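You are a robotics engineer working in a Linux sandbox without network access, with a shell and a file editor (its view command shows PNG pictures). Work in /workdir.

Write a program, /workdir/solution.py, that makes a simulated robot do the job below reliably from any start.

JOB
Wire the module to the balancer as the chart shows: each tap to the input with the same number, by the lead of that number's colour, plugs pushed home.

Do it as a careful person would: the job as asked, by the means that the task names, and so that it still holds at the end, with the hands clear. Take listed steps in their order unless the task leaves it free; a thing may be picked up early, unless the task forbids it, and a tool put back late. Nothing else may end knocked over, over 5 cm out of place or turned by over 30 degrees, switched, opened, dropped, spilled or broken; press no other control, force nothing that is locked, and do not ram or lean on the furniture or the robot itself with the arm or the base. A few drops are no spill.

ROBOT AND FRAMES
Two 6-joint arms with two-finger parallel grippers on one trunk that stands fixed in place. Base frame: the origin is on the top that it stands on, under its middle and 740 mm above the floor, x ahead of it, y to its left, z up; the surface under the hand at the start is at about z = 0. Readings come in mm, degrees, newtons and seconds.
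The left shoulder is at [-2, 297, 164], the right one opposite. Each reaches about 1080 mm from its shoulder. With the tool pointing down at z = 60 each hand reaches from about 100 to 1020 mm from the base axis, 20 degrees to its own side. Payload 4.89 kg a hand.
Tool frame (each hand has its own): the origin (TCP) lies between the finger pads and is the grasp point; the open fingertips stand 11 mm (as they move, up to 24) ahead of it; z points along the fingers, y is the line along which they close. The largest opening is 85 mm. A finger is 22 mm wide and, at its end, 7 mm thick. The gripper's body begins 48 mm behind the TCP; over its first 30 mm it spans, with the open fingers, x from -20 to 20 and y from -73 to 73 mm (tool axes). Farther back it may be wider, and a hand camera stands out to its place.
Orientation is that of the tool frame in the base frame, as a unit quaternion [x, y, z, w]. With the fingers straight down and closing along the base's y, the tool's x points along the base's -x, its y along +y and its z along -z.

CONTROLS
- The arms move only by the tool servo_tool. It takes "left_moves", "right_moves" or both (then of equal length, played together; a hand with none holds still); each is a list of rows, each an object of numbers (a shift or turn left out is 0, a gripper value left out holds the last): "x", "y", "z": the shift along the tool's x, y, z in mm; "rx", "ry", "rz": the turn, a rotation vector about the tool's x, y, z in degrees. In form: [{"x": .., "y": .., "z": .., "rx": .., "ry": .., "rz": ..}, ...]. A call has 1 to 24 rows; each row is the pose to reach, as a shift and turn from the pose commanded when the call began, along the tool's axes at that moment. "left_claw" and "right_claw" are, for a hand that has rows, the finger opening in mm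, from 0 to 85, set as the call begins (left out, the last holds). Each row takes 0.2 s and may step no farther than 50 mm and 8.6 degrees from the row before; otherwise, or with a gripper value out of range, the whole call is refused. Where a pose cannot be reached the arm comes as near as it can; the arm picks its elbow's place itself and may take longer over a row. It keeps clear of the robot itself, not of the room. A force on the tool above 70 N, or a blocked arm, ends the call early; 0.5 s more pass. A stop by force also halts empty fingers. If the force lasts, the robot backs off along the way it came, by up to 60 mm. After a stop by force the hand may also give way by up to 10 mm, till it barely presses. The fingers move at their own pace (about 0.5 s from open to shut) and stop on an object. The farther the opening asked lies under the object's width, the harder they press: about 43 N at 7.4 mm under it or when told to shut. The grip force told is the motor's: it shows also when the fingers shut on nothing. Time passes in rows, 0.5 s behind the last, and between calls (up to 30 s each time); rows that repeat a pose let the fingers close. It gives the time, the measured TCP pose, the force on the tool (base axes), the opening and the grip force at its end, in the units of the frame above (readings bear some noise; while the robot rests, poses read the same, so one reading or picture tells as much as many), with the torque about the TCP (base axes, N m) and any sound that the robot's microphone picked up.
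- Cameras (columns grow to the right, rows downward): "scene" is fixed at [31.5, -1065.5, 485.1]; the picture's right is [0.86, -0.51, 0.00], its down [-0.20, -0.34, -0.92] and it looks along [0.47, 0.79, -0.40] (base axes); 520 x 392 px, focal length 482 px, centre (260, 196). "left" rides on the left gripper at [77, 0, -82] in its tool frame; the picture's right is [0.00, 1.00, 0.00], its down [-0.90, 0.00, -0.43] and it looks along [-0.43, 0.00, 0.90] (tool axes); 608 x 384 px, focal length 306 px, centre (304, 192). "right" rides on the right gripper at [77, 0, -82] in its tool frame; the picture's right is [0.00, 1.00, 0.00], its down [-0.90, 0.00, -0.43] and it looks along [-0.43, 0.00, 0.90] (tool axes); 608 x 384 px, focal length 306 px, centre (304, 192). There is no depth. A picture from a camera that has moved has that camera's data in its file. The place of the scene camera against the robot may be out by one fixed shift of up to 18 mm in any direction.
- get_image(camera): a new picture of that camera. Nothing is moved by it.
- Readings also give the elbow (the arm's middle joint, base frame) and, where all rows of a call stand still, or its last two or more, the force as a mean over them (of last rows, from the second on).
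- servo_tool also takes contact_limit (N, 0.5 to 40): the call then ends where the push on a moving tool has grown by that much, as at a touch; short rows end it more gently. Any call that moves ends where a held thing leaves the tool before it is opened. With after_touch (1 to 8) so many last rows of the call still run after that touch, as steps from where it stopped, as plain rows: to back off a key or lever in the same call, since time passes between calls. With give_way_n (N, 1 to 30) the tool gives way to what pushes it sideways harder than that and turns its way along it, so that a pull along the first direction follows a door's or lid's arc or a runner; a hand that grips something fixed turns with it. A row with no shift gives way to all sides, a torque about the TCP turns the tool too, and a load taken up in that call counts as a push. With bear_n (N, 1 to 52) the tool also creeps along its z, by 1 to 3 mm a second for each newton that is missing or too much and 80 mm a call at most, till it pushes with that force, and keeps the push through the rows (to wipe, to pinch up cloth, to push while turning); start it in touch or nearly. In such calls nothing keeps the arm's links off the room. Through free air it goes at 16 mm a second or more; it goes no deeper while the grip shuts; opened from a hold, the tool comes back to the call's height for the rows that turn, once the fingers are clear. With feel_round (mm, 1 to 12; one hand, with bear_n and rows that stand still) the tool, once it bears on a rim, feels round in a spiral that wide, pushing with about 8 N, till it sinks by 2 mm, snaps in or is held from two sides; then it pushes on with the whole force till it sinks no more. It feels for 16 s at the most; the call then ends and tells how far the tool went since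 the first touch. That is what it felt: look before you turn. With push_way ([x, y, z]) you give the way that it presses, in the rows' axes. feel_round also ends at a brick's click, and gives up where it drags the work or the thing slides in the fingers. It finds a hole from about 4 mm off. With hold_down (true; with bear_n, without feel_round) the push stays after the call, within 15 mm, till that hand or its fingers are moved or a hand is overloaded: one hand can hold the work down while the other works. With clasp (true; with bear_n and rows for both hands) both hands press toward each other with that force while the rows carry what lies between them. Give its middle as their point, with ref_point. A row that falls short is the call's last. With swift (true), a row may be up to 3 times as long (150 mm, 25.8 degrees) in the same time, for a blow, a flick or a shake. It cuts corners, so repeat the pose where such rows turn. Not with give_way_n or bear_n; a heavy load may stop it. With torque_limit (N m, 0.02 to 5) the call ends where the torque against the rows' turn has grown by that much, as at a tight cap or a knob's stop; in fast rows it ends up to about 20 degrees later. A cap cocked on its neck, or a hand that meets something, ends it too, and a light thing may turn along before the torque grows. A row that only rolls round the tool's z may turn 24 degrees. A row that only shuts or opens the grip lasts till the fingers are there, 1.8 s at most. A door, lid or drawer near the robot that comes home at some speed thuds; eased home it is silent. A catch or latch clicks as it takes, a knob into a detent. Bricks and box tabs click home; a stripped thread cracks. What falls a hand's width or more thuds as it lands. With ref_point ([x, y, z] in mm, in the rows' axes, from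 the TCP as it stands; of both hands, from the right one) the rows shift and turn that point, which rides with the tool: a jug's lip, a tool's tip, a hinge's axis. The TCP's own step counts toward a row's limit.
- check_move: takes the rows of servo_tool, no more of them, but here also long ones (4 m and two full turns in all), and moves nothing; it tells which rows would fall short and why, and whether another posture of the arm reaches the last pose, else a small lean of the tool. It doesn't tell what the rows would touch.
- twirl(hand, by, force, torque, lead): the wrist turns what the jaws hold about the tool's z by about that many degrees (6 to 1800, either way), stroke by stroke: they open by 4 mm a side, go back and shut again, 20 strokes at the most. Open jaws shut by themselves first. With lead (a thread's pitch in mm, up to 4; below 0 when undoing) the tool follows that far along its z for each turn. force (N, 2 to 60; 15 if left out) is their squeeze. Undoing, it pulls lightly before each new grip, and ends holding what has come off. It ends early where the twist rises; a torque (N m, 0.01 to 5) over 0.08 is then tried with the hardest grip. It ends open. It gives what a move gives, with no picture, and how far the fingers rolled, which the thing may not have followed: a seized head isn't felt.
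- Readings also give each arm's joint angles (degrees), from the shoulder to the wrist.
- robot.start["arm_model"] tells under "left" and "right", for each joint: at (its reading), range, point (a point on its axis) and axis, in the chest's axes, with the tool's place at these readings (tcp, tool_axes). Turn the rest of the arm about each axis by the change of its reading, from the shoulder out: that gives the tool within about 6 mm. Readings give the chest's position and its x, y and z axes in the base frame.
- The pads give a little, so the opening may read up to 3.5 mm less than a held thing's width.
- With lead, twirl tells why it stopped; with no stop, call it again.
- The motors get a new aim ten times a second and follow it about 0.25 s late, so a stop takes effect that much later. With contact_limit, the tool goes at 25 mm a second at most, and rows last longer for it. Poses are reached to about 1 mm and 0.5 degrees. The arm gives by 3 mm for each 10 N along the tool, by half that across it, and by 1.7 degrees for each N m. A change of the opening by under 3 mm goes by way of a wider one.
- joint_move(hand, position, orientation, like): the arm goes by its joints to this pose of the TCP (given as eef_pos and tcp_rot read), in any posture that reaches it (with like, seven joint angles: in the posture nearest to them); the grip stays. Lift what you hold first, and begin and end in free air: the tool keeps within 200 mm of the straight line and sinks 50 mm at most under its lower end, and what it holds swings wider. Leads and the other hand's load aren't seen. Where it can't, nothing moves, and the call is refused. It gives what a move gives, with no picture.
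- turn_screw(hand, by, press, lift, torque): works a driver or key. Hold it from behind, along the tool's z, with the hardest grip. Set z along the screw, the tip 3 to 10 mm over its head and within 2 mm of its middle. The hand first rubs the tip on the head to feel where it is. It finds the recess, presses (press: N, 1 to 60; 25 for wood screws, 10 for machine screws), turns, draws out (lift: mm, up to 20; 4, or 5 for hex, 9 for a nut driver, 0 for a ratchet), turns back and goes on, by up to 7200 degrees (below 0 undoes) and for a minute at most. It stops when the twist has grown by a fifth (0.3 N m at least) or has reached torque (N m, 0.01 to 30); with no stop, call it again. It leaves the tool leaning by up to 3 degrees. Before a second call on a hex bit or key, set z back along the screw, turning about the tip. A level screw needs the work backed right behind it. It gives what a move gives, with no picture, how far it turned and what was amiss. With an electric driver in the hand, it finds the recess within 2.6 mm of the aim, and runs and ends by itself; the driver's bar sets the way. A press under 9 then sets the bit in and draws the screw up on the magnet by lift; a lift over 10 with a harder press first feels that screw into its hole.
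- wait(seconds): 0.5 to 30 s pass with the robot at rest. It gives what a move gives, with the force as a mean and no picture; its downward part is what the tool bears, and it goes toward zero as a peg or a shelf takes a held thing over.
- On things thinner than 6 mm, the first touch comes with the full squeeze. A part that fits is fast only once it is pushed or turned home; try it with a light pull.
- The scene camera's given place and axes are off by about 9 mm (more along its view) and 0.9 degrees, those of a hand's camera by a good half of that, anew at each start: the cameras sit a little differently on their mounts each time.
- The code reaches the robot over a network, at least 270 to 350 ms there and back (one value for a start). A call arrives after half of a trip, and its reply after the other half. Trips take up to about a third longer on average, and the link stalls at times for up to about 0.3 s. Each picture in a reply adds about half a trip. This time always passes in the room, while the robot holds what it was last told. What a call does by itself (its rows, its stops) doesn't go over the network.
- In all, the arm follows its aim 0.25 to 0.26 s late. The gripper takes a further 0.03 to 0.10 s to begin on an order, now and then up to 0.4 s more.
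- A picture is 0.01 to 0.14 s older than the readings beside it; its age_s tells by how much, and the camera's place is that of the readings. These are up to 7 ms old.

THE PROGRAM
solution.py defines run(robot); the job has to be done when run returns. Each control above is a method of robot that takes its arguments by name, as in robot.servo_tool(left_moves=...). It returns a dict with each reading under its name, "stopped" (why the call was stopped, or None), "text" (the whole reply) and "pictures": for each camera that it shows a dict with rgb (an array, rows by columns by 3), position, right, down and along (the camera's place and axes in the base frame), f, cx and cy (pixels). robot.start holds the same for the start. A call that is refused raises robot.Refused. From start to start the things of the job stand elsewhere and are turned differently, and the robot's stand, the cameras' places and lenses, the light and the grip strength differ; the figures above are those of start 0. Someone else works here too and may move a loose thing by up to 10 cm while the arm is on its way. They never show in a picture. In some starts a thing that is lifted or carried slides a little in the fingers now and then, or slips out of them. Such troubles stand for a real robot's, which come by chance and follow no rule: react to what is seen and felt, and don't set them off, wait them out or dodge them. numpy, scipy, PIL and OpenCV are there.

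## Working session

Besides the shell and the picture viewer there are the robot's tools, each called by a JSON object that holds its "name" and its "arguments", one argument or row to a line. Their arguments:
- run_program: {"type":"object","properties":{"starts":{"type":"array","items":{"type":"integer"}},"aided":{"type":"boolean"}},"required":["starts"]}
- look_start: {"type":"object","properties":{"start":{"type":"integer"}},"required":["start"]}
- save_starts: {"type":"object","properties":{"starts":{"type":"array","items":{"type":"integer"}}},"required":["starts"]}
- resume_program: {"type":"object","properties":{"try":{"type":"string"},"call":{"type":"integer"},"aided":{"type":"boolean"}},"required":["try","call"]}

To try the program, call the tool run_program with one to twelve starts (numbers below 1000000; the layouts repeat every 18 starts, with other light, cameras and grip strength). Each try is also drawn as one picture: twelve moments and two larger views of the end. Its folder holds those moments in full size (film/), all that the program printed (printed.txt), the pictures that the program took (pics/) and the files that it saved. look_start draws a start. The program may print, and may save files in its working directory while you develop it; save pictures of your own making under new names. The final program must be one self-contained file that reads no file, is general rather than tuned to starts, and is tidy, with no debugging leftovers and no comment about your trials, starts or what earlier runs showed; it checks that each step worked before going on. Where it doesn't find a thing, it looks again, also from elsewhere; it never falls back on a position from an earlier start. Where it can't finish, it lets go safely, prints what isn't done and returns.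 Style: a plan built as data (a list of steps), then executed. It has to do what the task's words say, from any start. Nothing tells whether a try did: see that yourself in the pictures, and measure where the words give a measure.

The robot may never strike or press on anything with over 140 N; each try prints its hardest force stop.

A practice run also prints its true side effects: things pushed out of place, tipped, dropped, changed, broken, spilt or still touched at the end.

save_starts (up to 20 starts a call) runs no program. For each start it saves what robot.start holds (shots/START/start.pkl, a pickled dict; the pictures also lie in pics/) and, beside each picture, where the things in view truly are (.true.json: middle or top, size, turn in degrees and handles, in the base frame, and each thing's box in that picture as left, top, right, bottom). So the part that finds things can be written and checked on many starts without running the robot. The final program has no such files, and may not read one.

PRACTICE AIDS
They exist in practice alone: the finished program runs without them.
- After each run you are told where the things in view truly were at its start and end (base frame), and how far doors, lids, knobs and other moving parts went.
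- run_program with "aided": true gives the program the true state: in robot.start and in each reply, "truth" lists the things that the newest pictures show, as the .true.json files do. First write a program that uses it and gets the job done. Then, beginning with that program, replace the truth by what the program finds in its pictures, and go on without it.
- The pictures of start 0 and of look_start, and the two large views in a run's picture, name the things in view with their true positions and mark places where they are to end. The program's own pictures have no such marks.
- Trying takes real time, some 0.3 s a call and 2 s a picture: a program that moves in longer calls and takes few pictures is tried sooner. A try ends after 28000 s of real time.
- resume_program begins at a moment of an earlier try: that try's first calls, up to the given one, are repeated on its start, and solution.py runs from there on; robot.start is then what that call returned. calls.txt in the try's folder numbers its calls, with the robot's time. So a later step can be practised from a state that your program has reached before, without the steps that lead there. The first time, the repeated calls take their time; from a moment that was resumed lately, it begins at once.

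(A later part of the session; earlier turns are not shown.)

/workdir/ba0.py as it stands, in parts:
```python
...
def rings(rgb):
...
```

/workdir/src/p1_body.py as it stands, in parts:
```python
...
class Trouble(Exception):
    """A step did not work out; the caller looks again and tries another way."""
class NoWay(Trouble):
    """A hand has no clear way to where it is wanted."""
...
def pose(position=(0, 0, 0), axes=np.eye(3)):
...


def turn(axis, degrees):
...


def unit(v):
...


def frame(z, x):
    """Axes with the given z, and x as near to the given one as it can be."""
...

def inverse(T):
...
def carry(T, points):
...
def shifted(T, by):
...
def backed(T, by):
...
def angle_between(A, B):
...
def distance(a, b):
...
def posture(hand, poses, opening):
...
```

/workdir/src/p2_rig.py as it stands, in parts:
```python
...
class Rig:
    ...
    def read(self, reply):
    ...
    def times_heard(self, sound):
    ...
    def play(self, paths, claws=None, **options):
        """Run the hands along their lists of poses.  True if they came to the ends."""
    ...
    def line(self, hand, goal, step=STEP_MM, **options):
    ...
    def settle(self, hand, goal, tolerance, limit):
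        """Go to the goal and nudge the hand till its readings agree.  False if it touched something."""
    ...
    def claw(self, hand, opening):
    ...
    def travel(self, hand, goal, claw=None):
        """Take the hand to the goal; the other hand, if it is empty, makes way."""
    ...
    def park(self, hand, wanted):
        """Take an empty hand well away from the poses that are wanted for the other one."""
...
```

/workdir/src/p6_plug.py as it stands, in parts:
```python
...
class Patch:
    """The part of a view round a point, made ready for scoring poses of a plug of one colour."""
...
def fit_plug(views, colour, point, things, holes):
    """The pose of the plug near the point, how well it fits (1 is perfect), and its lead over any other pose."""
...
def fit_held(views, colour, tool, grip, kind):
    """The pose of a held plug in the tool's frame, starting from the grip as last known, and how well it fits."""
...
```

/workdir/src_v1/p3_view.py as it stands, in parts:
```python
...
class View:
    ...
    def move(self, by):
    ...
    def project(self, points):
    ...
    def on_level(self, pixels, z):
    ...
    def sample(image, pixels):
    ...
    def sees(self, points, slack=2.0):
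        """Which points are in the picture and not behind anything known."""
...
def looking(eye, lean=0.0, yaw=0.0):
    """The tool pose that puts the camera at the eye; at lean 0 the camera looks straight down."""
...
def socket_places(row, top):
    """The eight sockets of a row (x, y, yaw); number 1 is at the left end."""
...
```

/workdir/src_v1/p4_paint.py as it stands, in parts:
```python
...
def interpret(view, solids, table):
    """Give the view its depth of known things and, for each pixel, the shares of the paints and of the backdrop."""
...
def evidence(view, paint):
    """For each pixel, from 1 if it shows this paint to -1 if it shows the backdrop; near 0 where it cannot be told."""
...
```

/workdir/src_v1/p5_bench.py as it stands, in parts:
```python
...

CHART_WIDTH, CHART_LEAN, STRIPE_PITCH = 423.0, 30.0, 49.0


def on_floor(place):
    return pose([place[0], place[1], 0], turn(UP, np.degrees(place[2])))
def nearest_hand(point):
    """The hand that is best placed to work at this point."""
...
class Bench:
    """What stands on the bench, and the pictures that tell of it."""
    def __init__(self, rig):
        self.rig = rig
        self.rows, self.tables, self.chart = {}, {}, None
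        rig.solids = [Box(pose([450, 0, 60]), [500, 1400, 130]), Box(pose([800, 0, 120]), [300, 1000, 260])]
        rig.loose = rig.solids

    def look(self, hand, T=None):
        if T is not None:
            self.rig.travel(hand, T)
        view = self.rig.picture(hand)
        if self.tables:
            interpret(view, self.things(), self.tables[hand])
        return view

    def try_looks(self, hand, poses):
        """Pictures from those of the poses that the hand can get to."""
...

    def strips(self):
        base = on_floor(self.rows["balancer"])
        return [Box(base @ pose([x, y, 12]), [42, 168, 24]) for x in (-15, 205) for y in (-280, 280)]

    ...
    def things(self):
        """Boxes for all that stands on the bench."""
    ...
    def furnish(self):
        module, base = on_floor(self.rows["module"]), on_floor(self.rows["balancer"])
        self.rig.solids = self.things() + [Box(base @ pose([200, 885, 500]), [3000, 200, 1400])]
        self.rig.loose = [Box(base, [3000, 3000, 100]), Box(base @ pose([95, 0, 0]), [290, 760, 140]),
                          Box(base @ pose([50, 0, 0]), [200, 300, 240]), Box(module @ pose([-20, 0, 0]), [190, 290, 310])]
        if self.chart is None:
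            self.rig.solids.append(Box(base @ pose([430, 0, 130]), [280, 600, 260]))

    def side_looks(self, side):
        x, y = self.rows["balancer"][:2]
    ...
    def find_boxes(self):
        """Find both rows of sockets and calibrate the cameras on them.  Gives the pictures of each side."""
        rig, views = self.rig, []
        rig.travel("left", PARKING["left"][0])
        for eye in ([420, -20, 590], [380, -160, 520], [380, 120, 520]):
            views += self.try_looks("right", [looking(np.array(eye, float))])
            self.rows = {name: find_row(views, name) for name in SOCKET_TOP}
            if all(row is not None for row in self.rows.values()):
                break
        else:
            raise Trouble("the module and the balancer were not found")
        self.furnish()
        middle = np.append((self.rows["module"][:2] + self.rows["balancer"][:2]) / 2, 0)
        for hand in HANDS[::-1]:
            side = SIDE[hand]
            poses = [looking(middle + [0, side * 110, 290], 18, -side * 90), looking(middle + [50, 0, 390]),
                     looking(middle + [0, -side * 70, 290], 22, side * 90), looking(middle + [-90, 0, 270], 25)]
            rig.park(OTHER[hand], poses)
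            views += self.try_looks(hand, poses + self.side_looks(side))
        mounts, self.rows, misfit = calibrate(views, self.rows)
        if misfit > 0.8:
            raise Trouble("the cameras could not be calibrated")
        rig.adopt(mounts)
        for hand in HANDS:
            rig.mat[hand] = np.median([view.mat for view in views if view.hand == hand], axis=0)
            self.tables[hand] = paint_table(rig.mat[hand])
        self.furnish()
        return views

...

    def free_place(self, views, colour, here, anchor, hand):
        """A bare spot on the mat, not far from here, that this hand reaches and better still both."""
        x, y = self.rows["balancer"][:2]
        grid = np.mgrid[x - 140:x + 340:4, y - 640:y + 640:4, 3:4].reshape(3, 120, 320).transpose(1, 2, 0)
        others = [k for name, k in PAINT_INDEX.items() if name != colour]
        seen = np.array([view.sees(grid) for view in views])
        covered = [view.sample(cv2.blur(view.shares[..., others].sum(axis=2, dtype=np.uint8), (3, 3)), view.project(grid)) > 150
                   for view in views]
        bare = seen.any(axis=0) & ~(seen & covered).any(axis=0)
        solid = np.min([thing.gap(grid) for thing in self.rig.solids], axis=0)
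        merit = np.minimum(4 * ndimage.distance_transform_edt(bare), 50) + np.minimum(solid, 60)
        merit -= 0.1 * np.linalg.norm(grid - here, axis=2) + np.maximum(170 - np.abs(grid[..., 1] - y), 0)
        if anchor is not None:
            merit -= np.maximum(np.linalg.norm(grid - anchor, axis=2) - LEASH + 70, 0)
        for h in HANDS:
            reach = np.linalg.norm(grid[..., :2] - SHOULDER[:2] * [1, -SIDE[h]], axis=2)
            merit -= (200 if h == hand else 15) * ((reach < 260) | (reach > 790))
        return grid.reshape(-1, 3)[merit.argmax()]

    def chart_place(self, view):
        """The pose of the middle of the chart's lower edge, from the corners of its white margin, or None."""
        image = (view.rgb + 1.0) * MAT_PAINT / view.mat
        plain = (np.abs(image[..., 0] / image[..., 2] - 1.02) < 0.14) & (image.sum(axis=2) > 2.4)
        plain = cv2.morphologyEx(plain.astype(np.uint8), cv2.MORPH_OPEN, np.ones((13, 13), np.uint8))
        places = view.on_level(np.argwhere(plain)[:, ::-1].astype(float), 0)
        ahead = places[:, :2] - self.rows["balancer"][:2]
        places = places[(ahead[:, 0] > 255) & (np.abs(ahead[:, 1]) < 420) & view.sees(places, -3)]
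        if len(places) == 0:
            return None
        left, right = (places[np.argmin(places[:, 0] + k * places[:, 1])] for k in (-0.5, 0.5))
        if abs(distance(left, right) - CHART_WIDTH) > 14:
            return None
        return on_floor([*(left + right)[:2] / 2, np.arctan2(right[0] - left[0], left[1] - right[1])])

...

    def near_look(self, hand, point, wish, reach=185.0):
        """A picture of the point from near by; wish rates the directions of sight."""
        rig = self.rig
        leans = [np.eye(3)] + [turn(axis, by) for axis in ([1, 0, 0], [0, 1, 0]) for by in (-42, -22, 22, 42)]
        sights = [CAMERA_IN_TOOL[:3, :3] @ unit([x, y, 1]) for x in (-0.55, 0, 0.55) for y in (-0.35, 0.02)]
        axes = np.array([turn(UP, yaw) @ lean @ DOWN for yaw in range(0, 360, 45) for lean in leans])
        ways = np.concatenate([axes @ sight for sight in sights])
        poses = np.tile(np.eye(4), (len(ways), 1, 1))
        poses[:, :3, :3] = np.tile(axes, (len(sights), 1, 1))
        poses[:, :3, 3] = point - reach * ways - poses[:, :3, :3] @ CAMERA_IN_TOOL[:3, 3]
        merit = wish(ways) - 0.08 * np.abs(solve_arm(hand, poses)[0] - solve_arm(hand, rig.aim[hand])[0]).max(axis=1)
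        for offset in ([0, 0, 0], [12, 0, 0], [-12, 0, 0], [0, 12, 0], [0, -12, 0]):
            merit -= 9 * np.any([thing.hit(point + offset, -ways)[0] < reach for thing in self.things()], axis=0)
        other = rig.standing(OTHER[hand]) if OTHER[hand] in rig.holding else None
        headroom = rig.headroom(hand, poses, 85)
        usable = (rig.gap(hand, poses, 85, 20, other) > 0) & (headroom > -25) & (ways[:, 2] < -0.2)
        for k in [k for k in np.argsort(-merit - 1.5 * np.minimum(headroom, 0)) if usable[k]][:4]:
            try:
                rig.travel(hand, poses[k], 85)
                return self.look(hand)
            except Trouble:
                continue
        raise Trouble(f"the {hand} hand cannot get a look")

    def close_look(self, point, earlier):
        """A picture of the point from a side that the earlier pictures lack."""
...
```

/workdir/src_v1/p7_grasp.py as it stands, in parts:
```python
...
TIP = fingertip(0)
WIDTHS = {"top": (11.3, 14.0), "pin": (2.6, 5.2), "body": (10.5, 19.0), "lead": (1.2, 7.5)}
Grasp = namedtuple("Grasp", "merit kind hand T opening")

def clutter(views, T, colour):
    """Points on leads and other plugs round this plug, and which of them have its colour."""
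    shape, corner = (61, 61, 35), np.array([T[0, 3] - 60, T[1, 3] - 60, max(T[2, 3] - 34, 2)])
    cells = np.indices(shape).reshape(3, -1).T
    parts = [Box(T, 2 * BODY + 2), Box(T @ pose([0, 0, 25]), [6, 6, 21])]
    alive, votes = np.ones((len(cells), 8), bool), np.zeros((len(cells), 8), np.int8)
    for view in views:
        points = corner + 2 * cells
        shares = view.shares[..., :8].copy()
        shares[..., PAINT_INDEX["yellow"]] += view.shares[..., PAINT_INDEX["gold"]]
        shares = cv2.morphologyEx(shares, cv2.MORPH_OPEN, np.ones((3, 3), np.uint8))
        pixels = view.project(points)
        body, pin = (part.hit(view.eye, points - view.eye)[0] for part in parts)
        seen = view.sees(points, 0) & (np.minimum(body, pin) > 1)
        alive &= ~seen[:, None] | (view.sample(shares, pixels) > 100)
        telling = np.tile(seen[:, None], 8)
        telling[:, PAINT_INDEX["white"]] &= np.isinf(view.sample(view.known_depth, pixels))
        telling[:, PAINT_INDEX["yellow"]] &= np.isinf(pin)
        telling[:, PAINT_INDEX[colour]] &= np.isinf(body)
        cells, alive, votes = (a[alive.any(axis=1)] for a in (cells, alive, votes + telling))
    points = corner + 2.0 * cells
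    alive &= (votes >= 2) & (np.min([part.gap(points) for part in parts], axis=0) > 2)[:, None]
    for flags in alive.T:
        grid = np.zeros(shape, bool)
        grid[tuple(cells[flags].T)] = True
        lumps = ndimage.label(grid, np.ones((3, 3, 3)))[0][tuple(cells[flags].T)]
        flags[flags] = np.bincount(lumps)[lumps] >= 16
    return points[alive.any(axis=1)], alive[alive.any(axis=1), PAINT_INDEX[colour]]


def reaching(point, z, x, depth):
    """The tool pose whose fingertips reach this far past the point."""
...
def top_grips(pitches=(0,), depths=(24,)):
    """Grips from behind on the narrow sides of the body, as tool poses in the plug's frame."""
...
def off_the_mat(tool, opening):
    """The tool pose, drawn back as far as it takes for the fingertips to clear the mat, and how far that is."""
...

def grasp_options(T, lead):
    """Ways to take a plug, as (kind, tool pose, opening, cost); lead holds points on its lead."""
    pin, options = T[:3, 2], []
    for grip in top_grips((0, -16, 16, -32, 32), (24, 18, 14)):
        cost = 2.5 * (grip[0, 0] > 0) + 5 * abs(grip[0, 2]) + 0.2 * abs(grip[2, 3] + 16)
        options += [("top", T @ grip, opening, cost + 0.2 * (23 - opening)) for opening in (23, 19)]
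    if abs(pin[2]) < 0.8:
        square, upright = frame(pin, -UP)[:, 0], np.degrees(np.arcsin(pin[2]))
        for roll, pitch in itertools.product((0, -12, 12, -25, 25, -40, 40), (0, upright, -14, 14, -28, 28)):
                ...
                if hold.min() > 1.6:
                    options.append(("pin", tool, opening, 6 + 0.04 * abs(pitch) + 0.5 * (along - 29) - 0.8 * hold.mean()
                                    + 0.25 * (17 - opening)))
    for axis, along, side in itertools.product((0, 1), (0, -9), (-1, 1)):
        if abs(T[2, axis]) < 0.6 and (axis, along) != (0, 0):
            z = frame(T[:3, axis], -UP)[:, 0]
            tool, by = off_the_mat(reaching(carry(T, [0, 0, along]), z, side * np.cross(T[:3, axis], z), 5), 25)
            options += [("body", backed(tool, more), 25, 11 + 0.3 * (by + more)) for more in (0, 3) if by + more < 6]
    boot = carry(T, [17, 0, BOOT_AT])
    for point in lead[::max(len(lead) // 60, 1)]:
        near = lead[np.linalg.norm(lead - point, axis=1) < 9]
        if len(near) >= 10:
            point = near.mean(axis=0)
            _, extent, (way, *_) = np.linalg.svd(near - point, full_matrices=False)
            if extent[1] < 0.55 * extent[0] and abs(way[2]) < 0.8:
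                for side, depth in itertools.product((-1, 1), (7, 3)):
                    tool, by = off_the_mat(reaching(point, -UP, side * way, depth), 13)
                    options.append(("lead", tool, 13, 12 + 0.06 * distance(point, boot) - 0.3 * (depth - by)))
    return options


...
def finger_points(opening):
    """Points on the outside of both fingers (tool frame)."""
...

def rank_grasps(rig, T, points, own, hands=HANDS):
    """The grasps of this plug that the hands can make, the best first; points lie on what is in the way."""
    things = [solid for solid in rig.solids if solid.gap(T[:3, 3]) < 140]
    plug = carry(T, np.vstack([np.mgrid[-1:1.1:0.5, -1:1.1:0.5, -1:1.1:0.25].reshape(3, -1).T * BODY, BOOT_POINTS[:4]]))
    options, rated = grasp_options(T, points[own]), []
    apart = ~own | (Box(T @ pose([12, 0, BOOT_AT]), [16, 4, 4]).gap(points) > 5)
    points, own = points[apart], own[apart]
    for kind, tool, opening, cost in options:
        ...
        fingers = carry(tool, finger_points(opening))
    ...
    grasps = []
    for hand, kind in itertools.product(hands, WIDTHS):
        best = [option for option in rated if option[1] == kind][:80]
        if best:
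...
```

```bash
cd /workdir; python3 - <<'E'
p='src/p5_bench.py'; s=open(p).read()
s=s.replace('''CHART_WIDTH, CHART_LEAN, STRIPE_PITCH = 423.0, 30.0, 49.0
''','''CHART_WIDTH, CHART_LEAN, STRIPE_PITCH = 423.0, 30.0, 49.0
LABEL_BEHIND, LABEL_SIZE = 45.0, (23.0, 200.0)
Socket = namedtuple("Socket", "box number")
''')
s=s.replace('''        self.rows, self.tables, self.chart = {}, {}, None
        rig.solids = [Box(pose([450, 0, 60]), [500, 1400, 130]), Box(pose([800, 0, 120]), [300, 1000, 260])]
        rig.loose = rig.solids
''','''        self.rows, self.tables, self.chart, self.plugged = {}, {}, None, {}
        unexplored = [Box(pose([450, 0, 60]), [500, 1400, 130]), Box(pose([800, 0, 120]), [300, 1000, 260])]
        rig.furnish(unexplored, unexplored)
''')
s=s.replace('''            interpret(view, self.things(), self.tables[hand])
''','''            plugs = [Box(self.seated(socket), [18, 17, 32], (colour,)) for socket, colour in self.plugged.items()]
            interpret(view, self.things() + plugs, self.tables[hand])
''')
s=s.replace('''    def strips(self):''','''    def seated(self, socket, yaw=0.0, row=None):
        """The pose of a plug that is home in this socket; at yaw 0 its boot points to the other box."""
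        row = self.rows[socket.box] if row is None else row
        yaw += np.degrees(row[2]) + 180 * (socket.box == "balancer")
        return pose(socket_places(row, SOCKET_TOP[socket.box])[socket.number] + UP * BODY[2], turn(UP, yaw) @ DOWN)

    def strips(self):''',1)
s=s.replace('''        self.rig.solids = self.things() + [Box(base @ pose([200, 885, 500]), [3000, 200, 1400])]
        self.rig.loose = [Box(base, [3000, 3000, 100]), Box(base @ pose([95, 0, 0]), [290, 760, 140]),
                          Box(base @ pose([50, 0, 0]), [200, 300, 240]), Box(module @ pose([-20, 0, 0]), [190, 290, 310])]
        if self.chart is None:
            self.rig.solids.append(Box(base @ pose([430, 0, 130]), [280, 600, 260]))
''','''        solids = self.things() + [Box(base @ pose([200, 885, 500]), [3000, 200, 1400])]
        if self.chart is None:
            solids.append(Box(base @ pose([430, 0, 130]), [280, 600, 260]))
        self.rig.furnish(solids, [Box(base, [3000, 3000, 100]), Box(base @ pose([95, 0, 0]), [290, 760, 140]),
                                  Box(base @ pose([50, 0, 0]), [200, 300, 240]),
                                  Box(module @ pose([-20, 0, 0]), [190, 290, 310])])
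''')
s=s.replace('''"""Find both rows of sockets and calibrate the cameras on them.  Gives the pictures of each side."""''','''"""Find both rows of sockets and calibrate the cameras on them."""''')
s=s.replace('''        self.furnish()
        return views

    def row_seen(self, view, box):''','''        self.furnish()

    def row_seen(self, view, box):''')
a=s.index('    def free_place('); b=s.index('    def chart_place(')
s=s[:a]+'''    def label_seen(self, view):
        """The module's row of sockets as its yellow label in this picture places it, or None."""
        image = (view.rgb + 1.0) * MAT_PAINT / view.mat
        yellow = (image[..., 1] > 1.8 * image[..., 2]) & (image[..., 0] > 0.7) & (image[..., 0] < 1.45 * image[..., 1])
        yellow = cv2.morphologyEx(cv2.morphologyEx(yellow.astype(np.uint8), cv2.MORPH_CLOSE, np.ones((9, 9), np.uint8)),
                                  cv2.MORPH_OPEN, np.ones((13, 13), np.uint8))
        places = view.on_level(np.argwhere(yellow)[:, ::-1].astype(float), SOCKET_TOP["module"])[:, :2]
        places = places[np.linalg.norm(places - self.rows["module"][:2], axis=1) < 240]
        if len(places) < 100:
            return None
        corners = cv2.boxPoints(cv2.minAreaRect(places.astype(np.float32))).astype(float)
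        short, long = sorted(corners[[1, 3]] - corners[0], key=np.linalg.norm)
        if abs(np.linalg.norm(long) - LABEL_SIZE[1]) > 14 or np.linalg.norm(short) > LABEL_SIZE[0] + 12:
            return None
        yaw = np.arctan(-long[0] / long[1])
        return np.append(corners.mean(axis=0) - LABEL_BEHIND * np.array([np.cos(yaw), np.sin(yaw)]), yaw)

    def find_module_again(self):
        """Look whether the module has been moved, and take note of where it is."""
        x, y = self.rows["module"][:2]
        free = [hand for hand in sorted(HANDS, key=lambda hand: hand != nearest_hand([x, y])) if hand not in self.rig.loads]
        for hand, (ahead, aside, lean) in itertools.product(free, ((50, 0, 0), (40, 110, 0), (110, 190, -8))):
            for view in self.try_looks(hand, [looking(np.array([x + ahead, y + SIDE[hand] * aside, 430]), lean)]):
                row = self.label_seen(view)
                if row is not None:
                    if np.abs((row - self.rows["module"]) * [1, 1, 100]).max() > 4:
                        self.rows["module"] = row
                        self.follow_module([view])
                    return

    def follow_module(self, views):
        """Keep track of the module by its rings.  False if the pictures show none where they were."""
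        rows = [row for row in (self.row_seen(view, "module") for view in views) if row is not None]
        if rows:
            self.rows["module"] = rows[0]
        self.furnish()
        return bool(rows)

    def free_place(self, views, colour, here, load, hand, shunned):
        """A bare spot on the mat, not far from here, with room round it for the hands."""
        x, y = self.rows["balancer"][:2]
        grid = np.mgrid[-140:340:4, -640:640:4, 3:4].reshape(3, 120, 320).transpose(1, 2, 0) + [x, y, 0]
        others = [k for name, k in PAINT_INDEX.items() if name != colour]
        seen = np.array([view.sees(grid) for view in views])
        covered = [view.sample(cv2.blur(view.shares[..., others].sum(axis=2, dtype=np.uint8), (3, 3)), view.project(grid)) > 150
                   for view in views]
        bare = seen.any(axis=0) & ~(seen & covered).any(axis=0)
        room = np.min([solid.gap(grid) * (1 if solid.corners()[:, 2].max() < 30 else 0.55) for solid in self.rig.solids], axis=0)
        merit = np.minimum(4 * ndimage.distance_transform_edt(bare), 45) + np.minimum(1.5 * room, 80)
        merit -= 0.06 * np.linalg.norm(grid - here, axis=2) + np.maximum(170 - np.abs(grid[..., 1] - y), 0)
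        for place in shunned:
            merit -= 0.6 * np.maximum(60 - np.linalg.norm(grid - place, axis=2), 0)
        if load.anchor is not None:
            merit -= np.maximum(np.linalg.norm(grid - load.anchor, axis=2) - LEASH + 50, 0)
        for h in HANDS:
            reach = np.linalg.norm(grid[..., :2] - SHOULDER[:2] * [1, -SIDE[h]], axis=2)
            merit -= (200 if h == hand else 10) * ((reach < 270) | (reach > 780))
        return grid.reshape(-1, 3)[merit.argmax()]

'''+s[b:]
s=s.replace('''    def near_look(self''','''    def standing_spots(self, views, colour):
        """Places where the pictures show a plug of this colour that stands in a hole of a strip."""
        found, maps = [], [cv2.blur(evidence(view, colour), (5, 5)) for view in views]
        for point in self.holes() + UP * BODY[2]:
            back = point + UP * BODY[2]
            showing = [view for view, own in zip(views, maps) if view.sees(back) and view.sample(own, view.project(back)) > -0.2]
            if showing:
                poses = np.array([pose(point, turn(UP, yaw) @ DOWN) for yaw in range(0, 360, 20)])
                score, ideal = np.sum([Patch(view, colour, point).score(poses, 1.1) for view in showing], axis=0)
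                if (score / (ideal + 100)).max() > 0.28:
                    found.append(point)
        return found

    def near_look(self''',1)
s=s.replace("if OTHER[hand] in rig.holding else None","if OTHER[hand] in rig.loads else None")
open(p,'w').write(s)

p='src/p7_grasp.py'; s=open(p).read()
s=s.replace('"lead": (1.2, 7.5)','"lead": (0.7, 7.5)')
s=s.replace('''def clutter(views, T, colour):
    """Points on leads and other plugs round this plug, and which of them have its colour."""
    shape, corner = (61, 61, 35), np.array([T[0, 3] - 60, T[1, 3] - 60, max(T[2, 3] - 34, 2)])
    cells = np.indices(shape).reshape(3, -1).T
''','''def clutter(views, T, colour, reach):
    """Points on leads and other plugs within reach of this plug, and which of them have its colour."""
    shape = (reach + 1, reach + 1, reach // 3 + 15)
    corner = np.array([T[0, 3] - reach, T[1, 3] - reach, max(T[2, 3] - shape[2], 2)])
    cells = np.indices(shape, np.int16).reshape(3, -1).T
''')
s=s.replace('''                for side, depth in itertools.product((-1, 1), (7, 3)):
                    tool, by = off_the_mat(reaching(point, -UP, side * way, depth), 13)
                    options.append(("lead", tool, 13, 12 + 0.06 * distance(point, boot) - 0.3 * (depth - by)))
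''','''                for side, z, (depth, opening) in itertools.product((-1, 1), leans, ((9, 19), (7, 13), (3, 13))):
                    if abs(z @ way) < 0.8:
                        tool, by = off_the_mat(reaching(point, z, side * way, depth), opening)
                        cost = 12.5 + 0.06 * distance(point, boot) - 0.3 * (depth - by) - 0.1 * (opening - 13)
                        options.append(("lead", tool, opening, cost))
''')
s=s.replace('''    boot = carry(T, [17, 0, BOOT_AT])
    for point in lead[::max(len(lead) // 60, 1)]:''','''    boot = carry(T, [17, 0, BOOT_AT])
    leans = [-UP] + [turn(UP, yaw) @ turn([0, 1, 0], 28) @ -UP for yaw in range(0, 360, 90) if leaning]
    _, firsts = np.unique(lead // 9, axis=0, return_index=True)
    for point in lead[firsts]:''')
s=s.replace('''def grasp_options(T, lead):''','''def grasp_options(T, lead, leaning):''')
s=s.replace("if extent[1] < 0.55 * extent[0] and abs(way[2]) < 0.8:","if extent[1] < 0.55 * extent[0]:")
s=s.replace('''def rank_grasps(rig, T, points, own, hands=HANDS):''','''def rank_grasps(rig, T, points, own, leaning):''')
s=s.replace("solid.gap(T[:3, 3]) < 140]","solid.gap(T[:3, 3]) < 200]").replace("grasp_options(T, points[own]), []","grasp_options(T, points[own], leaning), []")
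s=s.replace("itertools.product(hands, WIDTHS)","itertools.product(HANDS, WIDTHS)")
s=s.replace("if option[1] == kind][:80]","if option[1] == kind][:300 if leaning else 80]")
open(p,'w').write(s)
E
cat > src/p8_hands.py <<'E'


# ---------------------------------------------------------------- handling

PUSH_LIMIT, HOVER, RELEASE = 22.0, 48.0, 20.5


class Handler:
    """Takes, passes, carries and seats one plug at a time."""

    def __init__(self, rig, bench):
        self.rig, self.bench = rig, bench
        self.hand = self.kind = self.colour = self.grip = None

    def plug(self):
        return self.rig.at[self.hand] @ self.grip

    def hang(self):
        """How much lead there is between the fingers and the plug."""
        return distance(self.grip[:3, 3], UP * TIP) if self.kind == "lead" else 0.0

    def seating(self, hand, grip, socket):
        """The yaw at which this hand can seat a plug that it holds like this, and the cost; None if there is none."""
        for yaw, cost in ((0, 0), (-12, 1), (12, 1), (180, 6), (168, 7), (192, 7)):
            tool = self.bench.seated(socket, yaw) @ inverse(grip)
            if self.rig.gap(hand, [tool, shifted(tool, UP * (HOVER + PIN_LENGTH))], RELEASE, 1).min() > 0:
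                return yaw, cost
        return None

    def shut(self, hand, kind):
        low, high = WIDTHS[kind]
        return low < self.rig.claw(hand, 0) < high

    def holds(self):
        low, high = WIDTHS[self.kind]
        return max(low - 0.5, 0.5) < self.rig.opening[self.hand] < high + 1

    def check_hold(self):
        if not self.holds():
            raise Trouble(f"the plug slipped in the {self.hand} hand")

    def approach(self, hand, goal, slack):
        """Move in along the fingers, gently.  False if something was in the way."""
        rig = self.rig
        if rig.settle(hand, backed(goal, 16), 0.8, 7):
            for _ in range(2):
                short = (goal[:3, 3] - rig.at[hand][:3, 3]) @ goal[:3, 2]
                if short < 0.6 or not rig.line(hand, backed(rig.aim[hand], -short), 3.5, contact_limit=6):
                    break
        return distance(rig.at[hand][:3, 3], goal[:3, 3]) < slack

    def withdraw(self, hand, opening, by=55):
        self.rig.claw(hand, opening)
        self.rig.line(hand, backed(self.rig.aim[hand], by), 25)

    def take(self, grasp, T, colour, anchor):
        """Pick the plug up; anchor is where the other end of its lead is held fast, if it is."""
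        rig, hand = self.rig, grasp.hand
        rig.park(OTHER[hand], [grasp.T, backed(grasp.T, 48)])
        rig.travel(hand, backed(grasp.T, 48), grasp.opening)
        if not self.approach(hand, grasp.T, 3.5 if grasp.kind == "pin" else 6):
            self.withdraw(hand, grasp.opening)
            raise Trouble("the fingers met something on the way in")
        tool = rig.at[hand]
        if not self.shut(hand, grasp.kind):
            width = rig.opening[hand]
            self.withdraw(hand, max(grasp.opening, width + 5))
            raise Trouble(f"the fingers shut to {width} mm")
        self.hand, self.kind, self.colour = hand, grasp.kind, colour
        self.grip = self.centred(inverse(tool) @ T, grasp.kind)
        rig.loads[hand] = Load(np.clip(self.hang(), 25, 60), anchor, LEASH - 0.5 * self.hang())
        out = -T[:3, 2] if T[2, 2] < -0.9 and self.kind == "top" else UP
        risen = rig.line(hand, shifted(rig.aim[hand], 32 * out), 8, contact_limit=PUSH_LIMIT)
        self.check_hold()
        if not risen and rig.stopped:
            raise Trouble("the plug does not come up")

    @staticmethod
    def centred(grip, kind):
        """The grip once the pads have squared the plug up between them."""
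        if kind not in PINCHED:
            return grip
        middle = PINCHED[kind].mean(axis=0)
        x = np.cross([0, np.sign(grip[1, 1]), 0], grip[:3, 2]) if kind == "top" else grip[:3, 0]
        axes = frame(grip[:3, 2] * [1, 0, 1], x)
        return pose(carry(grip, middle) * [1, 0, 1] - axes @ middle, axes)

    def carry_to(self, goal):
        self.rig.travel(self.hand, goal)
        self.check_hold()

    def measure(self, views):
        """Find anew how the plug sits in the fingers."""
        grip, quality = fit_held(views, self.colour, self.rig.at[self.hand], self.grip, self.kind)
        if quality < 0.2 and self.kind == "pin":
            raise Trouble("the plug is not seen in the hand")
        if quality > 0.1:
            self.grip = grip

    def tow(self, stuck, side):
        """Walk the held plug outward, so that the lead drags its other plug from where it is stuck into the open."""
        x, y = self.bench.rows["balancer"][:2]
        places = np.mgrid[-100:451:50, 250:701:50, 110:111].reshape(3, -1).T * [1, side, 1] + [x, y, 0]
        dragged = places + unit(stuck - places) * np.minimum(np.linalg.norm(stuck - places, axis=1), LEASH)[:, None]
        order = np.argsort(np.linalg.norm(dragged - [x + 95, y + side * 280, 0], axis=1))
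        for place, yaw in itertools.product(places[order[:40]], (0, -45, 45)):
            with contextlib.suppress(NoWay):
                return self.carry_to(pose(place, turn(UP, yaw) @ self.rig.aim[self.hand][:3, :3]))

    def receiving_grips(self, hand, socket):
        """The grips from behind (tool in the plug's frame) with which this hand can seat the plug, with their costs."""
        ways = [(grip, self.seating(hand, inverse(grip), socket)) for grip in top_grips()]
        return [(grip, way[1] + 2.0 * (grip[0, 0] > 0)) for grip, way in ways if way is not None]

    def meetings(self, socket):
        """Poses of the plug in the air at which the other hand can take it over, the best first."""
        rig, giver, taker = self.rig, self.hand, OTHER[self.hand]
        target, here, anchor = self.bench.seated(socket)[:3, 3], self.plug()[:3, 3], rig.loads[giver].anchor
        x, y = self.bench.rows["balancer"][:2]
        upright = frame(UP, self.grip[2, :3]).T
        axes = np.array([frame(turn(UP, 90 * SIDE[giver] + heading) @ turn([0, 1, 0], slope) @ [1, 0, 0], -UP) @ upright
                         for heading in range(-60, 61, 20) for slope in (35, 45, 55)])
        places = np.mgrid[20:171:75, -300:301:60, 140:231:45].reshape(3, -1).T + [x, y, 0]
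        cost = np.linalg.norm(places - here, axis=1) + np.linalg.norm(places - target, axis=1) + 0.6 * places[:, 2]
        cost += 2 * np.maximum((places[:, 1] - target[1]) * np.sign(target[1] - here[1]), 0)
        usable = np.min([space.gap(places) for space in rig.loose], axis=0) > 55
        if anchor is not None:
            usable &= np.linalg.norm(places - anchor, axis=1) < LEASH - 45
        found, grips = [], self.receiving_grips(taker, socket)
        for k in [k for k in np.argsort(cost) if usable[k]]:
            poses = np.array([pose(places[k], turned) for turned in axes])
            tools = poses @ inverse(self.grip)
            giving, leaving = posture(giver, tools, 22), rig.gap(giver, tools @ pose([0, 0, -70]), 22)
            gaps = np.minimum(rig.gap(giver, tools, 22, 15), leaving)
            swing = np.abs(giving.joints[:, 5] - rig.standing(giver).joints[0, 5])
            for grip, extra in grips:
                room = np.min([gaps] + [rig.gap(taker, poses @ backed(grip, by), 40, 15, giving) for by in (0, 75)], axis=0)
                costs = cost[k] + 40 * extra + 0.2 * swing + 100 * np.abs(poses[:, 2, 2] + 0.707) - 8 * np.minimum(room, 12)
                found += [(costs[n], poses[n], grip) for n in np.argsort(costs) if room[n] > 0][:1]
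            if len(found) >= 12:
                break
        return [option[1:] for option in sorted(found, key=lambda option: option[0])]

    def hand_over(self, socket):
        """Pass the plug, held by its pin, to the other hand, which takes it from behind."""
        tried = []
        for _ in range(6):
            for meeting, grip in self.meetings(socket):
                if all(distance(meeting[:3, 3], place) > 1 for place in tried):
                    tried.append(meeting[:3, 3])
                    with contextlib.suppress(NoWay):
                        self.carry_to(meeting @ inverse(self.grip))
                        return self.receive(socket, grip)
                    break
        raise Trouble("the plug could not be handed over")

    def receive(self, socket, grip):
        rig, bench, giver, taker = self.rig, self.bench, self.hand, OTHER[self.hand]
        views = [bench.look(giver)]
        for _ in range(3):
            standby = backed(self.plug() @ grip, 70)
            rig.travel(taker, standby, 40)
            views.append(bench.look(taker))
            self.measure(views)
            grips = [(cost + 0.05 * angle_between(self.plug() @ way, standby), way)
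                     for way, cost in self.receiving_grips(taker, socket)
                     if rig.gap(taker, [self.plug() @ backed(way, by) for by in (0, 35, 70)], 40, 5, rig.standing(giver)).min() > -3]
            if not grips:
                raise NoWay("the other hand cannot reach the plug")
            grip = min(grips, key=lambda option: option[0])[1]
            if angle_between(self.plug() @ grip, standby) < 20:
                break
        T = self.plug()
        rig.line(taker, backed(T @ grip, 40), 20)
        reached, tool = self.approach(taker, T @ grip, 5), rig.at[taker]
        if not (reached and self.shut(taker, "top")):
            self.withdraw(taker, 40, 70)
            self.check_hold()
            raise NoWay("the other hand did not get hold of the plug")
        self.hand, self.kind, self.grip = taker, "top", self.centred(inverse(tool) @ T, "top")
        rig.loads[taker] = rig.loads.pop(giver)
        self.withdraw(giver, 22, 70)
        self.check_hold()

    def inspect(self, socket):
        """Measure the grip, with the hand's own camera and from the side.  Gives the row of sockets as seen, or None."""
        bench, T = self.bench, self.plug()
        views = [bench.look(self.hand)]
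        with contextlib.suppress(Trouble):
            views.append(bench.near_look(OTHER[self.hand], carry(T, [0, 0, 25]),
                                         lambda ways: 80 * np.minimum(np.abs(ways @ T[:3, 1]), 0.78), 200.0))
        rows = [bench.row_seen(view, socket.box) for view in views]
        row = next((row for row in rows if row is not None), None)
        for view, own in zip(views, rows):
            if own is not None:
                view.move(bench.seated(socket, 0, row)[:3, 3] - bench.seated(socket, 0, own)[:3, 3])
        self.measure(views)
        if socket.box == "module" and not bench.follow_module(views):
            bench.find_module_again()
        return row

    def insert(self, socket):
        """Carry the plug, held from behind, to its socket and push it home."""
        rig, bench, hand = self.rig, self.bench, self.hand
        for _ in range(4):
            way = self.seating(hand, self.grip, socket)
            if way is None:
                raise Trouble(f"the {hand} hand cannot reach the socket")
            tool = bench.seated(socket, way[0]) @ inverse(self.grip)
            rig.park(OTHER[hand], [tool, shifted(tool, UP * 80)])
            self.carry_to(shifted(tool, UP * (HOVER + PIN_LENGTH)))
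            home = bench.seated(socket, way[0], self.inspect(socket))
            if distance(home[:2, 3], self.plug()[:2, 3]) > 25:
                continue
            snaps, pops = rig.times_heard("snap"), rig.times_heard("pop")
            if self.push_in(home):
                self.let_go(RELEASE)
                if rig.times_heard("snap") > snaps and rig.times_heard("pop") == pops or self.press(socket):
                    return
                raise Trouble("the plug did not stay in its socket")
            rig.line(hand, shifted(rig.aim[hand], UP * (home[2, 3] + HOVER + PIN_LENGTH - self.plug()[2, 3])), 10)
            self.check_hold()
        raise Trouble("the plug does not go in")

    def push_in(self, home):
        """Lower the pin into the socket and push.  True if it is in, at least far enough to stand by itself."""
        rig, hand = self.rig, self.hand

        def short():
            return self.plug()[2, 3] - home[2, 3]

        tool = home @ inverse(self.grip)
        if rig.gap(hand, tool, RELEASE, -9, rig.standing(OTHER[hand]))[0] < 0:
            rig.park(OTHER[hand], [tool])
        if not rig.settle(hand, shifted(tool, UP * (PIN_LENGTH + 3.5)), 0.55, CARRY_LIMIT):
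            return False
        rig.line(hand, shifted(rig.aim[hand], UP * -11), 2, contact_limit=6)
        if short() > PIN_LENGTH - 4:
            rig.line(hand, shifted(rig.aim[hand], UP * 2))
            rig.play({hand: [rig.aim[hand]] * 2}, bear_n=16, feel_round=4, push_way=list(-rig.aim[hand][2, :3]))
        if 1 < short() < PIN_LENGTH - 4:
            rig.line(hand, shifted(rig.aim[hand], UP * -(short() + 9)), 3, contact_limit=PUSH_LIMIT)
        self.check_hold()
        return short() < 9

    def press(self, socket):
        """Push on the back of the plug in this socket with shut fingers.  True if there is one and it is home."""
        rig, home = self.rig, self.bench.seated(socket)
        for hand, side in itertools.product(sorted(HANDS, key=lambda hand: hand != nearest_hand(home[:3, 3])), (-1, 1)):
            tool = reaching(carry(home, -UP * BODY[2]), -UP, side * home[:3, 0], 0)
            if rig.gap(hand, [tool, backed(tool, 40)], 0, 1).min() > 0:
                snaps = rig.times_heard("snap")
                rig.park(OTHER[hand], [tool, backed(tool, 40)])
                rig.travel(hand, backed(tool, 40), 0)
                rig.settle(hand, backed(tool, 18), 1.2, PUSH_LIMIT)
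                for limit in (PUSH_LIMIT, 34):
                    rig.line(hand, backed(tool, -0.5 * limit), 3, contact_limit=limit)
                    height = rig.at[hand][2, 3] - tool[2, 3]
                    if height < 1.8:
                        break
                rig.line(hand, backed(tool, 50), 25)
                return -3.5 < height < 5 or rig.times_heard("snap") > snaps
        raise Trouble("no hand can press the plug")

    def let_go(self, opening):
        hand, self.hand = self.hand, None
        del self.rig.loads[hand]
        self.withdraw(hand, opening)

    def put_down(self, place, toward):
        """Lay the held plug on the mat at this place, with its lead running toward that point if the arm allows."""
        rig, hand, hang = self.rig, self.hand, self.hang()
        axes = rig.aim[hand][:3, :3]
        if self.kind == "top":
            axes = turn(np.cross(UP, self.plug()[:3, 0]) @ axes[:, 1] * axes[:, 1], 35) @ axes
        points = np.vstack([finger_points(25)] + [carry(self.grip, OUTLINE)] * (self.kind != "lead"))
        height = 3 + 5 * (self.kind == "lead") - (points @ axes[2]).min()
        options = []
        for yaw in range(-150, 181, 30):
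            turned = turn(UP, yaw) @ axes
            run = unit(turned @ (UP * TIP - self.grip[:3, 3] if hang else self.grip[:3, 0]) * [1, 1, 0])
            tool = pose((place - turned @ self.grip[:3, 3]) * [1, 1, 0] + UP * height, turned)
            above = shifted(tool, UP * max(70, hang + 20) - run * max(hang - 45, 0))
            if rig.gap(hand, [tool, above], 25, 2).min() > 0:
                options.append((0.005 * abs(yaw) - run @ unit((toward - place) * [1, 1, 0]), tool, above))
        for _, tool, above in sorted(options, key=lambda option: option[0]):
            with contextlib.suppress(NoWay):
                rig.park(OTHER[hand], [tool, above])
                self.carry_to(above)
                rig.line(hand, tool, 5, contact_limit=6)
                return self.let_go(25)
        raise Trouble("there is no way to lay the plug down")

    def give_up(self):
        """Lower whatever is held till it rests on something, and let it go."""
        rig, hand = self.rig, self.hand
        if rig.opening[hand] > 0.5:
            way = [shifted(rig.aim[hand], UP * -by) for by in range(0, 300, 5)]
            way = list(itertools.takewhile(lambda T: rig.gap(hand, T, 25, 6)[0] > 0, way))
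            if way:
                rig.play({hand: way}, contact_limit=5)
        self.let_go(25)
E
cat > src/p9_job.py <<'E'


# ---------------------------------------------------------------- the job

ORDER = (4, 3, 2, 1, 5, 6, 7, 8)
ROUNDS = 4
Step = namedtuple("Step", "title action arguments tries")
Find = namedtuple("Find", "point socket anchor")


class Lead:
    """One lead: its sockets, its colour, and what has been tried on it."""

    def __init__(self, number, colour):
        self.sockets, self.colour = [Socket(box, number) for box in SOCKET_TOP], colour
        self.side = 1 if number < 4 else -1
        self.failures, self.places, self.stuck, self.hints = [], [], None, []

    def setbacks(self, point):
        """The tool poses that have failed on the plug at this point."""
        return [tool for place, tool in self.failures if distance(place, point) < 25]


class Job:
    def __init__(self, robot):
        self.rig = Rig(robot)
        self.bench = Bench(self.rig)
        self.handler = Handler(self.rig, self.bench)
        self.leads, self.views, self.checked = [], [], False

    def find_boxes(self):
        if not self.bench.tables:
            self.bench.find_boxes()

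    def read_chart(self):
        if not self.bench.tables:
            raise Trouble("the boxes have not been found")
        if not self.leads:
            self.leads = [Lead(number, colour) for number, colour in enumerate(self.bench.read_chart())]

    def open_sockets(self, lead):
        return [socket for socket in lead.sockets if socket not in self.bench.plugged]

    def place(self, socket):
        return self.bench.seated(socket)[:3, 3]

    def loose(self, point):
        return all(distance(point, self.place(socket)) > 18 for socket in self.bench.plugged)

    def standing(self, point, slack):
        """Whether a plug with its middle here stands in a hole or a socket."""
        holes = np.vstack([self.bench.holes()] + [self.bench.sockets(box) for box in SOCKET_TOP])
        return np.linalg.norm(holes + UP * BODY[2] - point, axis=1).min() < slack

    def surveys(self, lead):
        """Sets of pictures in which the lead's plugs may show: first its side of the bench, then farther afield."""
        bench, (x, y) = self.bench, self.bench.rows["balancer"][:2]
        for side, eyes in ((lead.side, [(70, 260, 0), (260, 260, 8)]), (lead.side, [(90, 60, 0), (250, 60, 5), (-20, 100, -12)]),
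                           (lead.side, [(-10, 330, -15), (130, 470, 0), (300, 420, 15)]), (-lead.side, [(70, 260, 0), (260, 260, 8)])):
            poses = [looking(np.array([x + ahead, y + side * aside, 390]), lean) for ahead, aside, lean in eyes]
            for hand in HANDS[::side]:
                self.rig.park(OTHER[hand], poses)
                self.views = bench.try_looks(hand, poses)
                if self.views:
                    yield self.views
                    break

    def candidates(self, lead, views):
        """Places where a loose plug of this lead seems to be, the one to take first at the front."""
        bench, sockets = self.bench, self.open_sockets(lead)
        points = lead.hints + bench.standing_spots(views, lead.colour)
        points += [spot for spot, _ in bench.spots(views, lead.colour)
                   if self.loose(spot) and all(distance(spot, point) > 35 for point in points)]
        if len(sockets) == 1:
            anchor = self.place(next(socket for socket in lead.sockets if socket not in sockets))
            return [Find(point, sockets[0], anchor) for point in points if distance(point, anchor) < LEASH + 70][:4]
        options = []
        for rank, point in enumerate(points[:4]):
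            other = points[0 if rank else min(1, len(points) - 1)]
            anchor = other if other is not point and self.standing(other, 14) else None
            cramped = min(thing.gap(point) for thing in bench.things()[:2]) < 60
            cost = 400 * len(lead.setbacks(point)) + 1000 * (rank > 1) - 150 * self.standing(point, 14) - 200 * cramped
            pulls = [max(distance(other, self.place(socket)) - 270, 0) * (1 if anchor is None else 5)
                     + 0.3 * abs(point[0] - self.place(socket)[0]) - 1000 * (distance(point, self.place(socket)) < 14)
                     for socket in sockets]
            options.append((cost + min(pulls), Find(point, sockets[np.argmin(pulls)], anchor)))
        return [find for _, find in sorted(options, key=lambda option: option[0])]

    def study(self, lead, point):
        """Look closely at a place.  Gives the pose of the lead's plug there and the pictures, or None."""
        bench, views, standing = self.bench, [], self.standing(point, 1)
        for count in range(1, 6):
            views.append(bench.close_look(point, views))
            if count > 1 and not standing:
                spots = [spot for spot, _ in bench.spots(views, lead.colour, 2)
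                         if distance(spot[:2], point[:2]) < 60 and self.loose(spot)]
                if not spots and count > 2:
                    return None
                point = spots[0] if spots else point
            if count > 2:
                holes = np.vstack([bench.holes()] + [self.place(socket) - UP * BODY[2] for socket in self.open_sockets(lead)])
                fit = fit_plug(views, lead.colour, point, bench.things(), holes)
                quality = fit.quality + 0.28 * (self.standing(fit.T[:3, 3], 4) and fit.T[2, 2] < -0.95)
                if quality < 0.4 or not self.loose(fit.T[:3, 3]):
                    return None
                if quality > 0.5 and (fit.lead > 0.025 or count == 5):
                    return fit.T, views
        return None

    def locate(self, lead):
        """Find a loose plug of the lead.  Gives its pose, the close pictures of it, and what was found from afar."""
        empty = []
        for views in self.surveys(lead):
            if not empty and not self.bench.follow_module(views):
                self.bench.find_module_again()
            for find in self.candidates(lead, views):
                if all(distance(find.point, point) > 20 for point in empty):
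                    with contextlib.suppress(Trouble):
                        found = self.study(lead, find.point)
                        if found is not None:
                            return *found, find
                    empty.append(find.point)
        self.call_for_tow(lead, np.mean([self.place(socket) for socket in lead.sockets], axis=0) * [1, 1, 0])
        raise Trouble("no loose plug of it was found")

    def call_for_tow(self, lead, point):
        """Have the lead's other plug taken next, out of its socket if need be, to drag this one into the open."""
        lead.stuck = point
        for socket in lead.sockets:
            if self.bench.plugged.pop(socket, None):
                lead.hints = [self.place(socket)]

    def choose(self, lead, T, views, find):
        """The best grasp, and whether the plug can go to the socket from it without being laid down."""
        handler, setbacks, best = self.handler, lead.setbacks(T[:3, 3]), (-np.inf, None, False)
        in_reach = find.anchor is None or distance(find.anchor, self.place(find.socket) + UP * 70) < LEASH
        takers = {hand: bool(handler.receiving_grips(OTHER[hand], find.socket)) for hand in HANDS}
        for reach in (60, 120):
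            for grasp in rank_grasps(self.rig, T, *clutter(views, T, lead.colour, reach), reach > 60):
                if grasp.merit <= best[0]:
                    break
                way = handler.seating(grasp.hand, inverse(grasp.T) @ T, find.socket) if grasp.kind == "top" else None
                direct = in_reach and (way is not None or grasp.kind == "pin" and takers[grasp.hand])
                cost = (way[1] if way else 0) + (4 * len(setbacks) if direct else 9 * (grasp.kind in PINCHED))
                cost += 5 * sum(distance(grasp.T[:3, 3], tool[:3, 3]) < 10 and angle_between(grasp.T, tool) < 20 for tool in setbacks)
                best = max(best, (grasp.merit - cost, grasp, direct), key=lambda option: option[0])
            if best[0] > -9:
                break
        return best[1:]

    def connect(self, lead):
        """Take a loose plug of the lead and seat it or, if it lies badly, lay it down in a better place."""
        handler = self.handler
        T, views, find = self.locate(lead)
        point, lead.hints, self.checked = T[:3, 3], [], False
        grasp, direct = self.choose(lead, T, views, find)
        if grasp is None or len(lead.setbacks(point)) % 4 == 3:
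            lead.failures.append((point, T))
            self.call_for_tow(lead, point)
            raise Trouble("its plug cannot be taken where it lies")
        towing = lead.stuck is not None and distance(lead.stuck, point) > 40 and len(self.open_sockets(lead)) == 2
        try:
            handler.take(grasp, T, lead.colour, None if towing else find.anchor)
            if towing:
                handler.tow(lead.stuck, lead.side)
            lead.stuck = None
            if not direct:
                return self.lay_down(lead, point)
            if grasp.kind == "pin":
                handler.hand_over(find.socket)
            handler.insert(find.socket)
            self.bench.plugged[find.socket] = lead.colour
        except Trouble:
            lead.failures.append((point, grasp.T))
            if handler.hand is not None and handler.holds():
                with contextlib.suppress(Trouble):
                    self.lay_down(lead, point)
            raise

    def lay_down(self, lead, origin):
        handler = self.handler
        load = self.rig.loads[handler.hand]
        place = self.bench.free_place(self.views, lead.colour, origin, load, handler.hand, lead.places + [origin])
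        lead.places.append(place)
        handler.put_down(place, origin if load.anchor is None else load.anchor)

    def wire(self, number):
        if not self.leads:
            raise Trouble("the chart has not been read")
        lead = self.leads[number - 1]
        for _ in range(6):
            if self.open_sockets(lead):
                self.connect(lead)
        if self.open_sockets(lead):
            raise Trouble("its plug does not come to lie well")

    def check(self):
        """Press on every seated plug; one that is not there any more counts as loose again."""
        if self.bench.plugged and not self.checked:
            self.bench.find_module_again()
            missing = [socket for socket in sorted(self.bench.plugged) if not self.handler.press(socket)]
            for socket in missing:
                del self.bench.plugged[socket]
            self.checked = True

    def retire(self):
        for hand in HANDS:
            self.rig.travel(hand, PARKING[hand][0], 85)

    def undone(self):
        if not self.leads:
            return ["all of the wiring"]
        return [f"{lead.colour} lead to the {socket.box}" for lead in self.leads for socket in self.open_sockets(lead)]

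    def execute(self, step):
        for _ in range(step.tries):
            try:
                return step.action(self, *step.arguments)
            except Trouble as trouble:
                print(f"{step.title}: {trouble}")
                if self.handler.hand is not None:
                    with contextlib.suppress(Trouble):
                        self.handler.give_up()


def run(robot):
    plan = [Step("find the boxes", Job.find_boxes, (), 2), Step("read the chart", Job.read_chart, (), 2)]
    plan += [Step(f"wire lead {number}", Job.wire, (number,), 7) for number in ORDER]
    plan += [Step("press every plug home", Job.check, (), 2), Step("clear the hands", Job.retire, (), 3)]
    job = Job(robot)
    for _ in range(ROUNDS):
        for step in plan:
            job.execute(step)
        if not job.undone():
            print("All eight leads are wired.")
            return
    print("Not done:", ", ".join(job.undone()))
E
```

```text
(no output)
```

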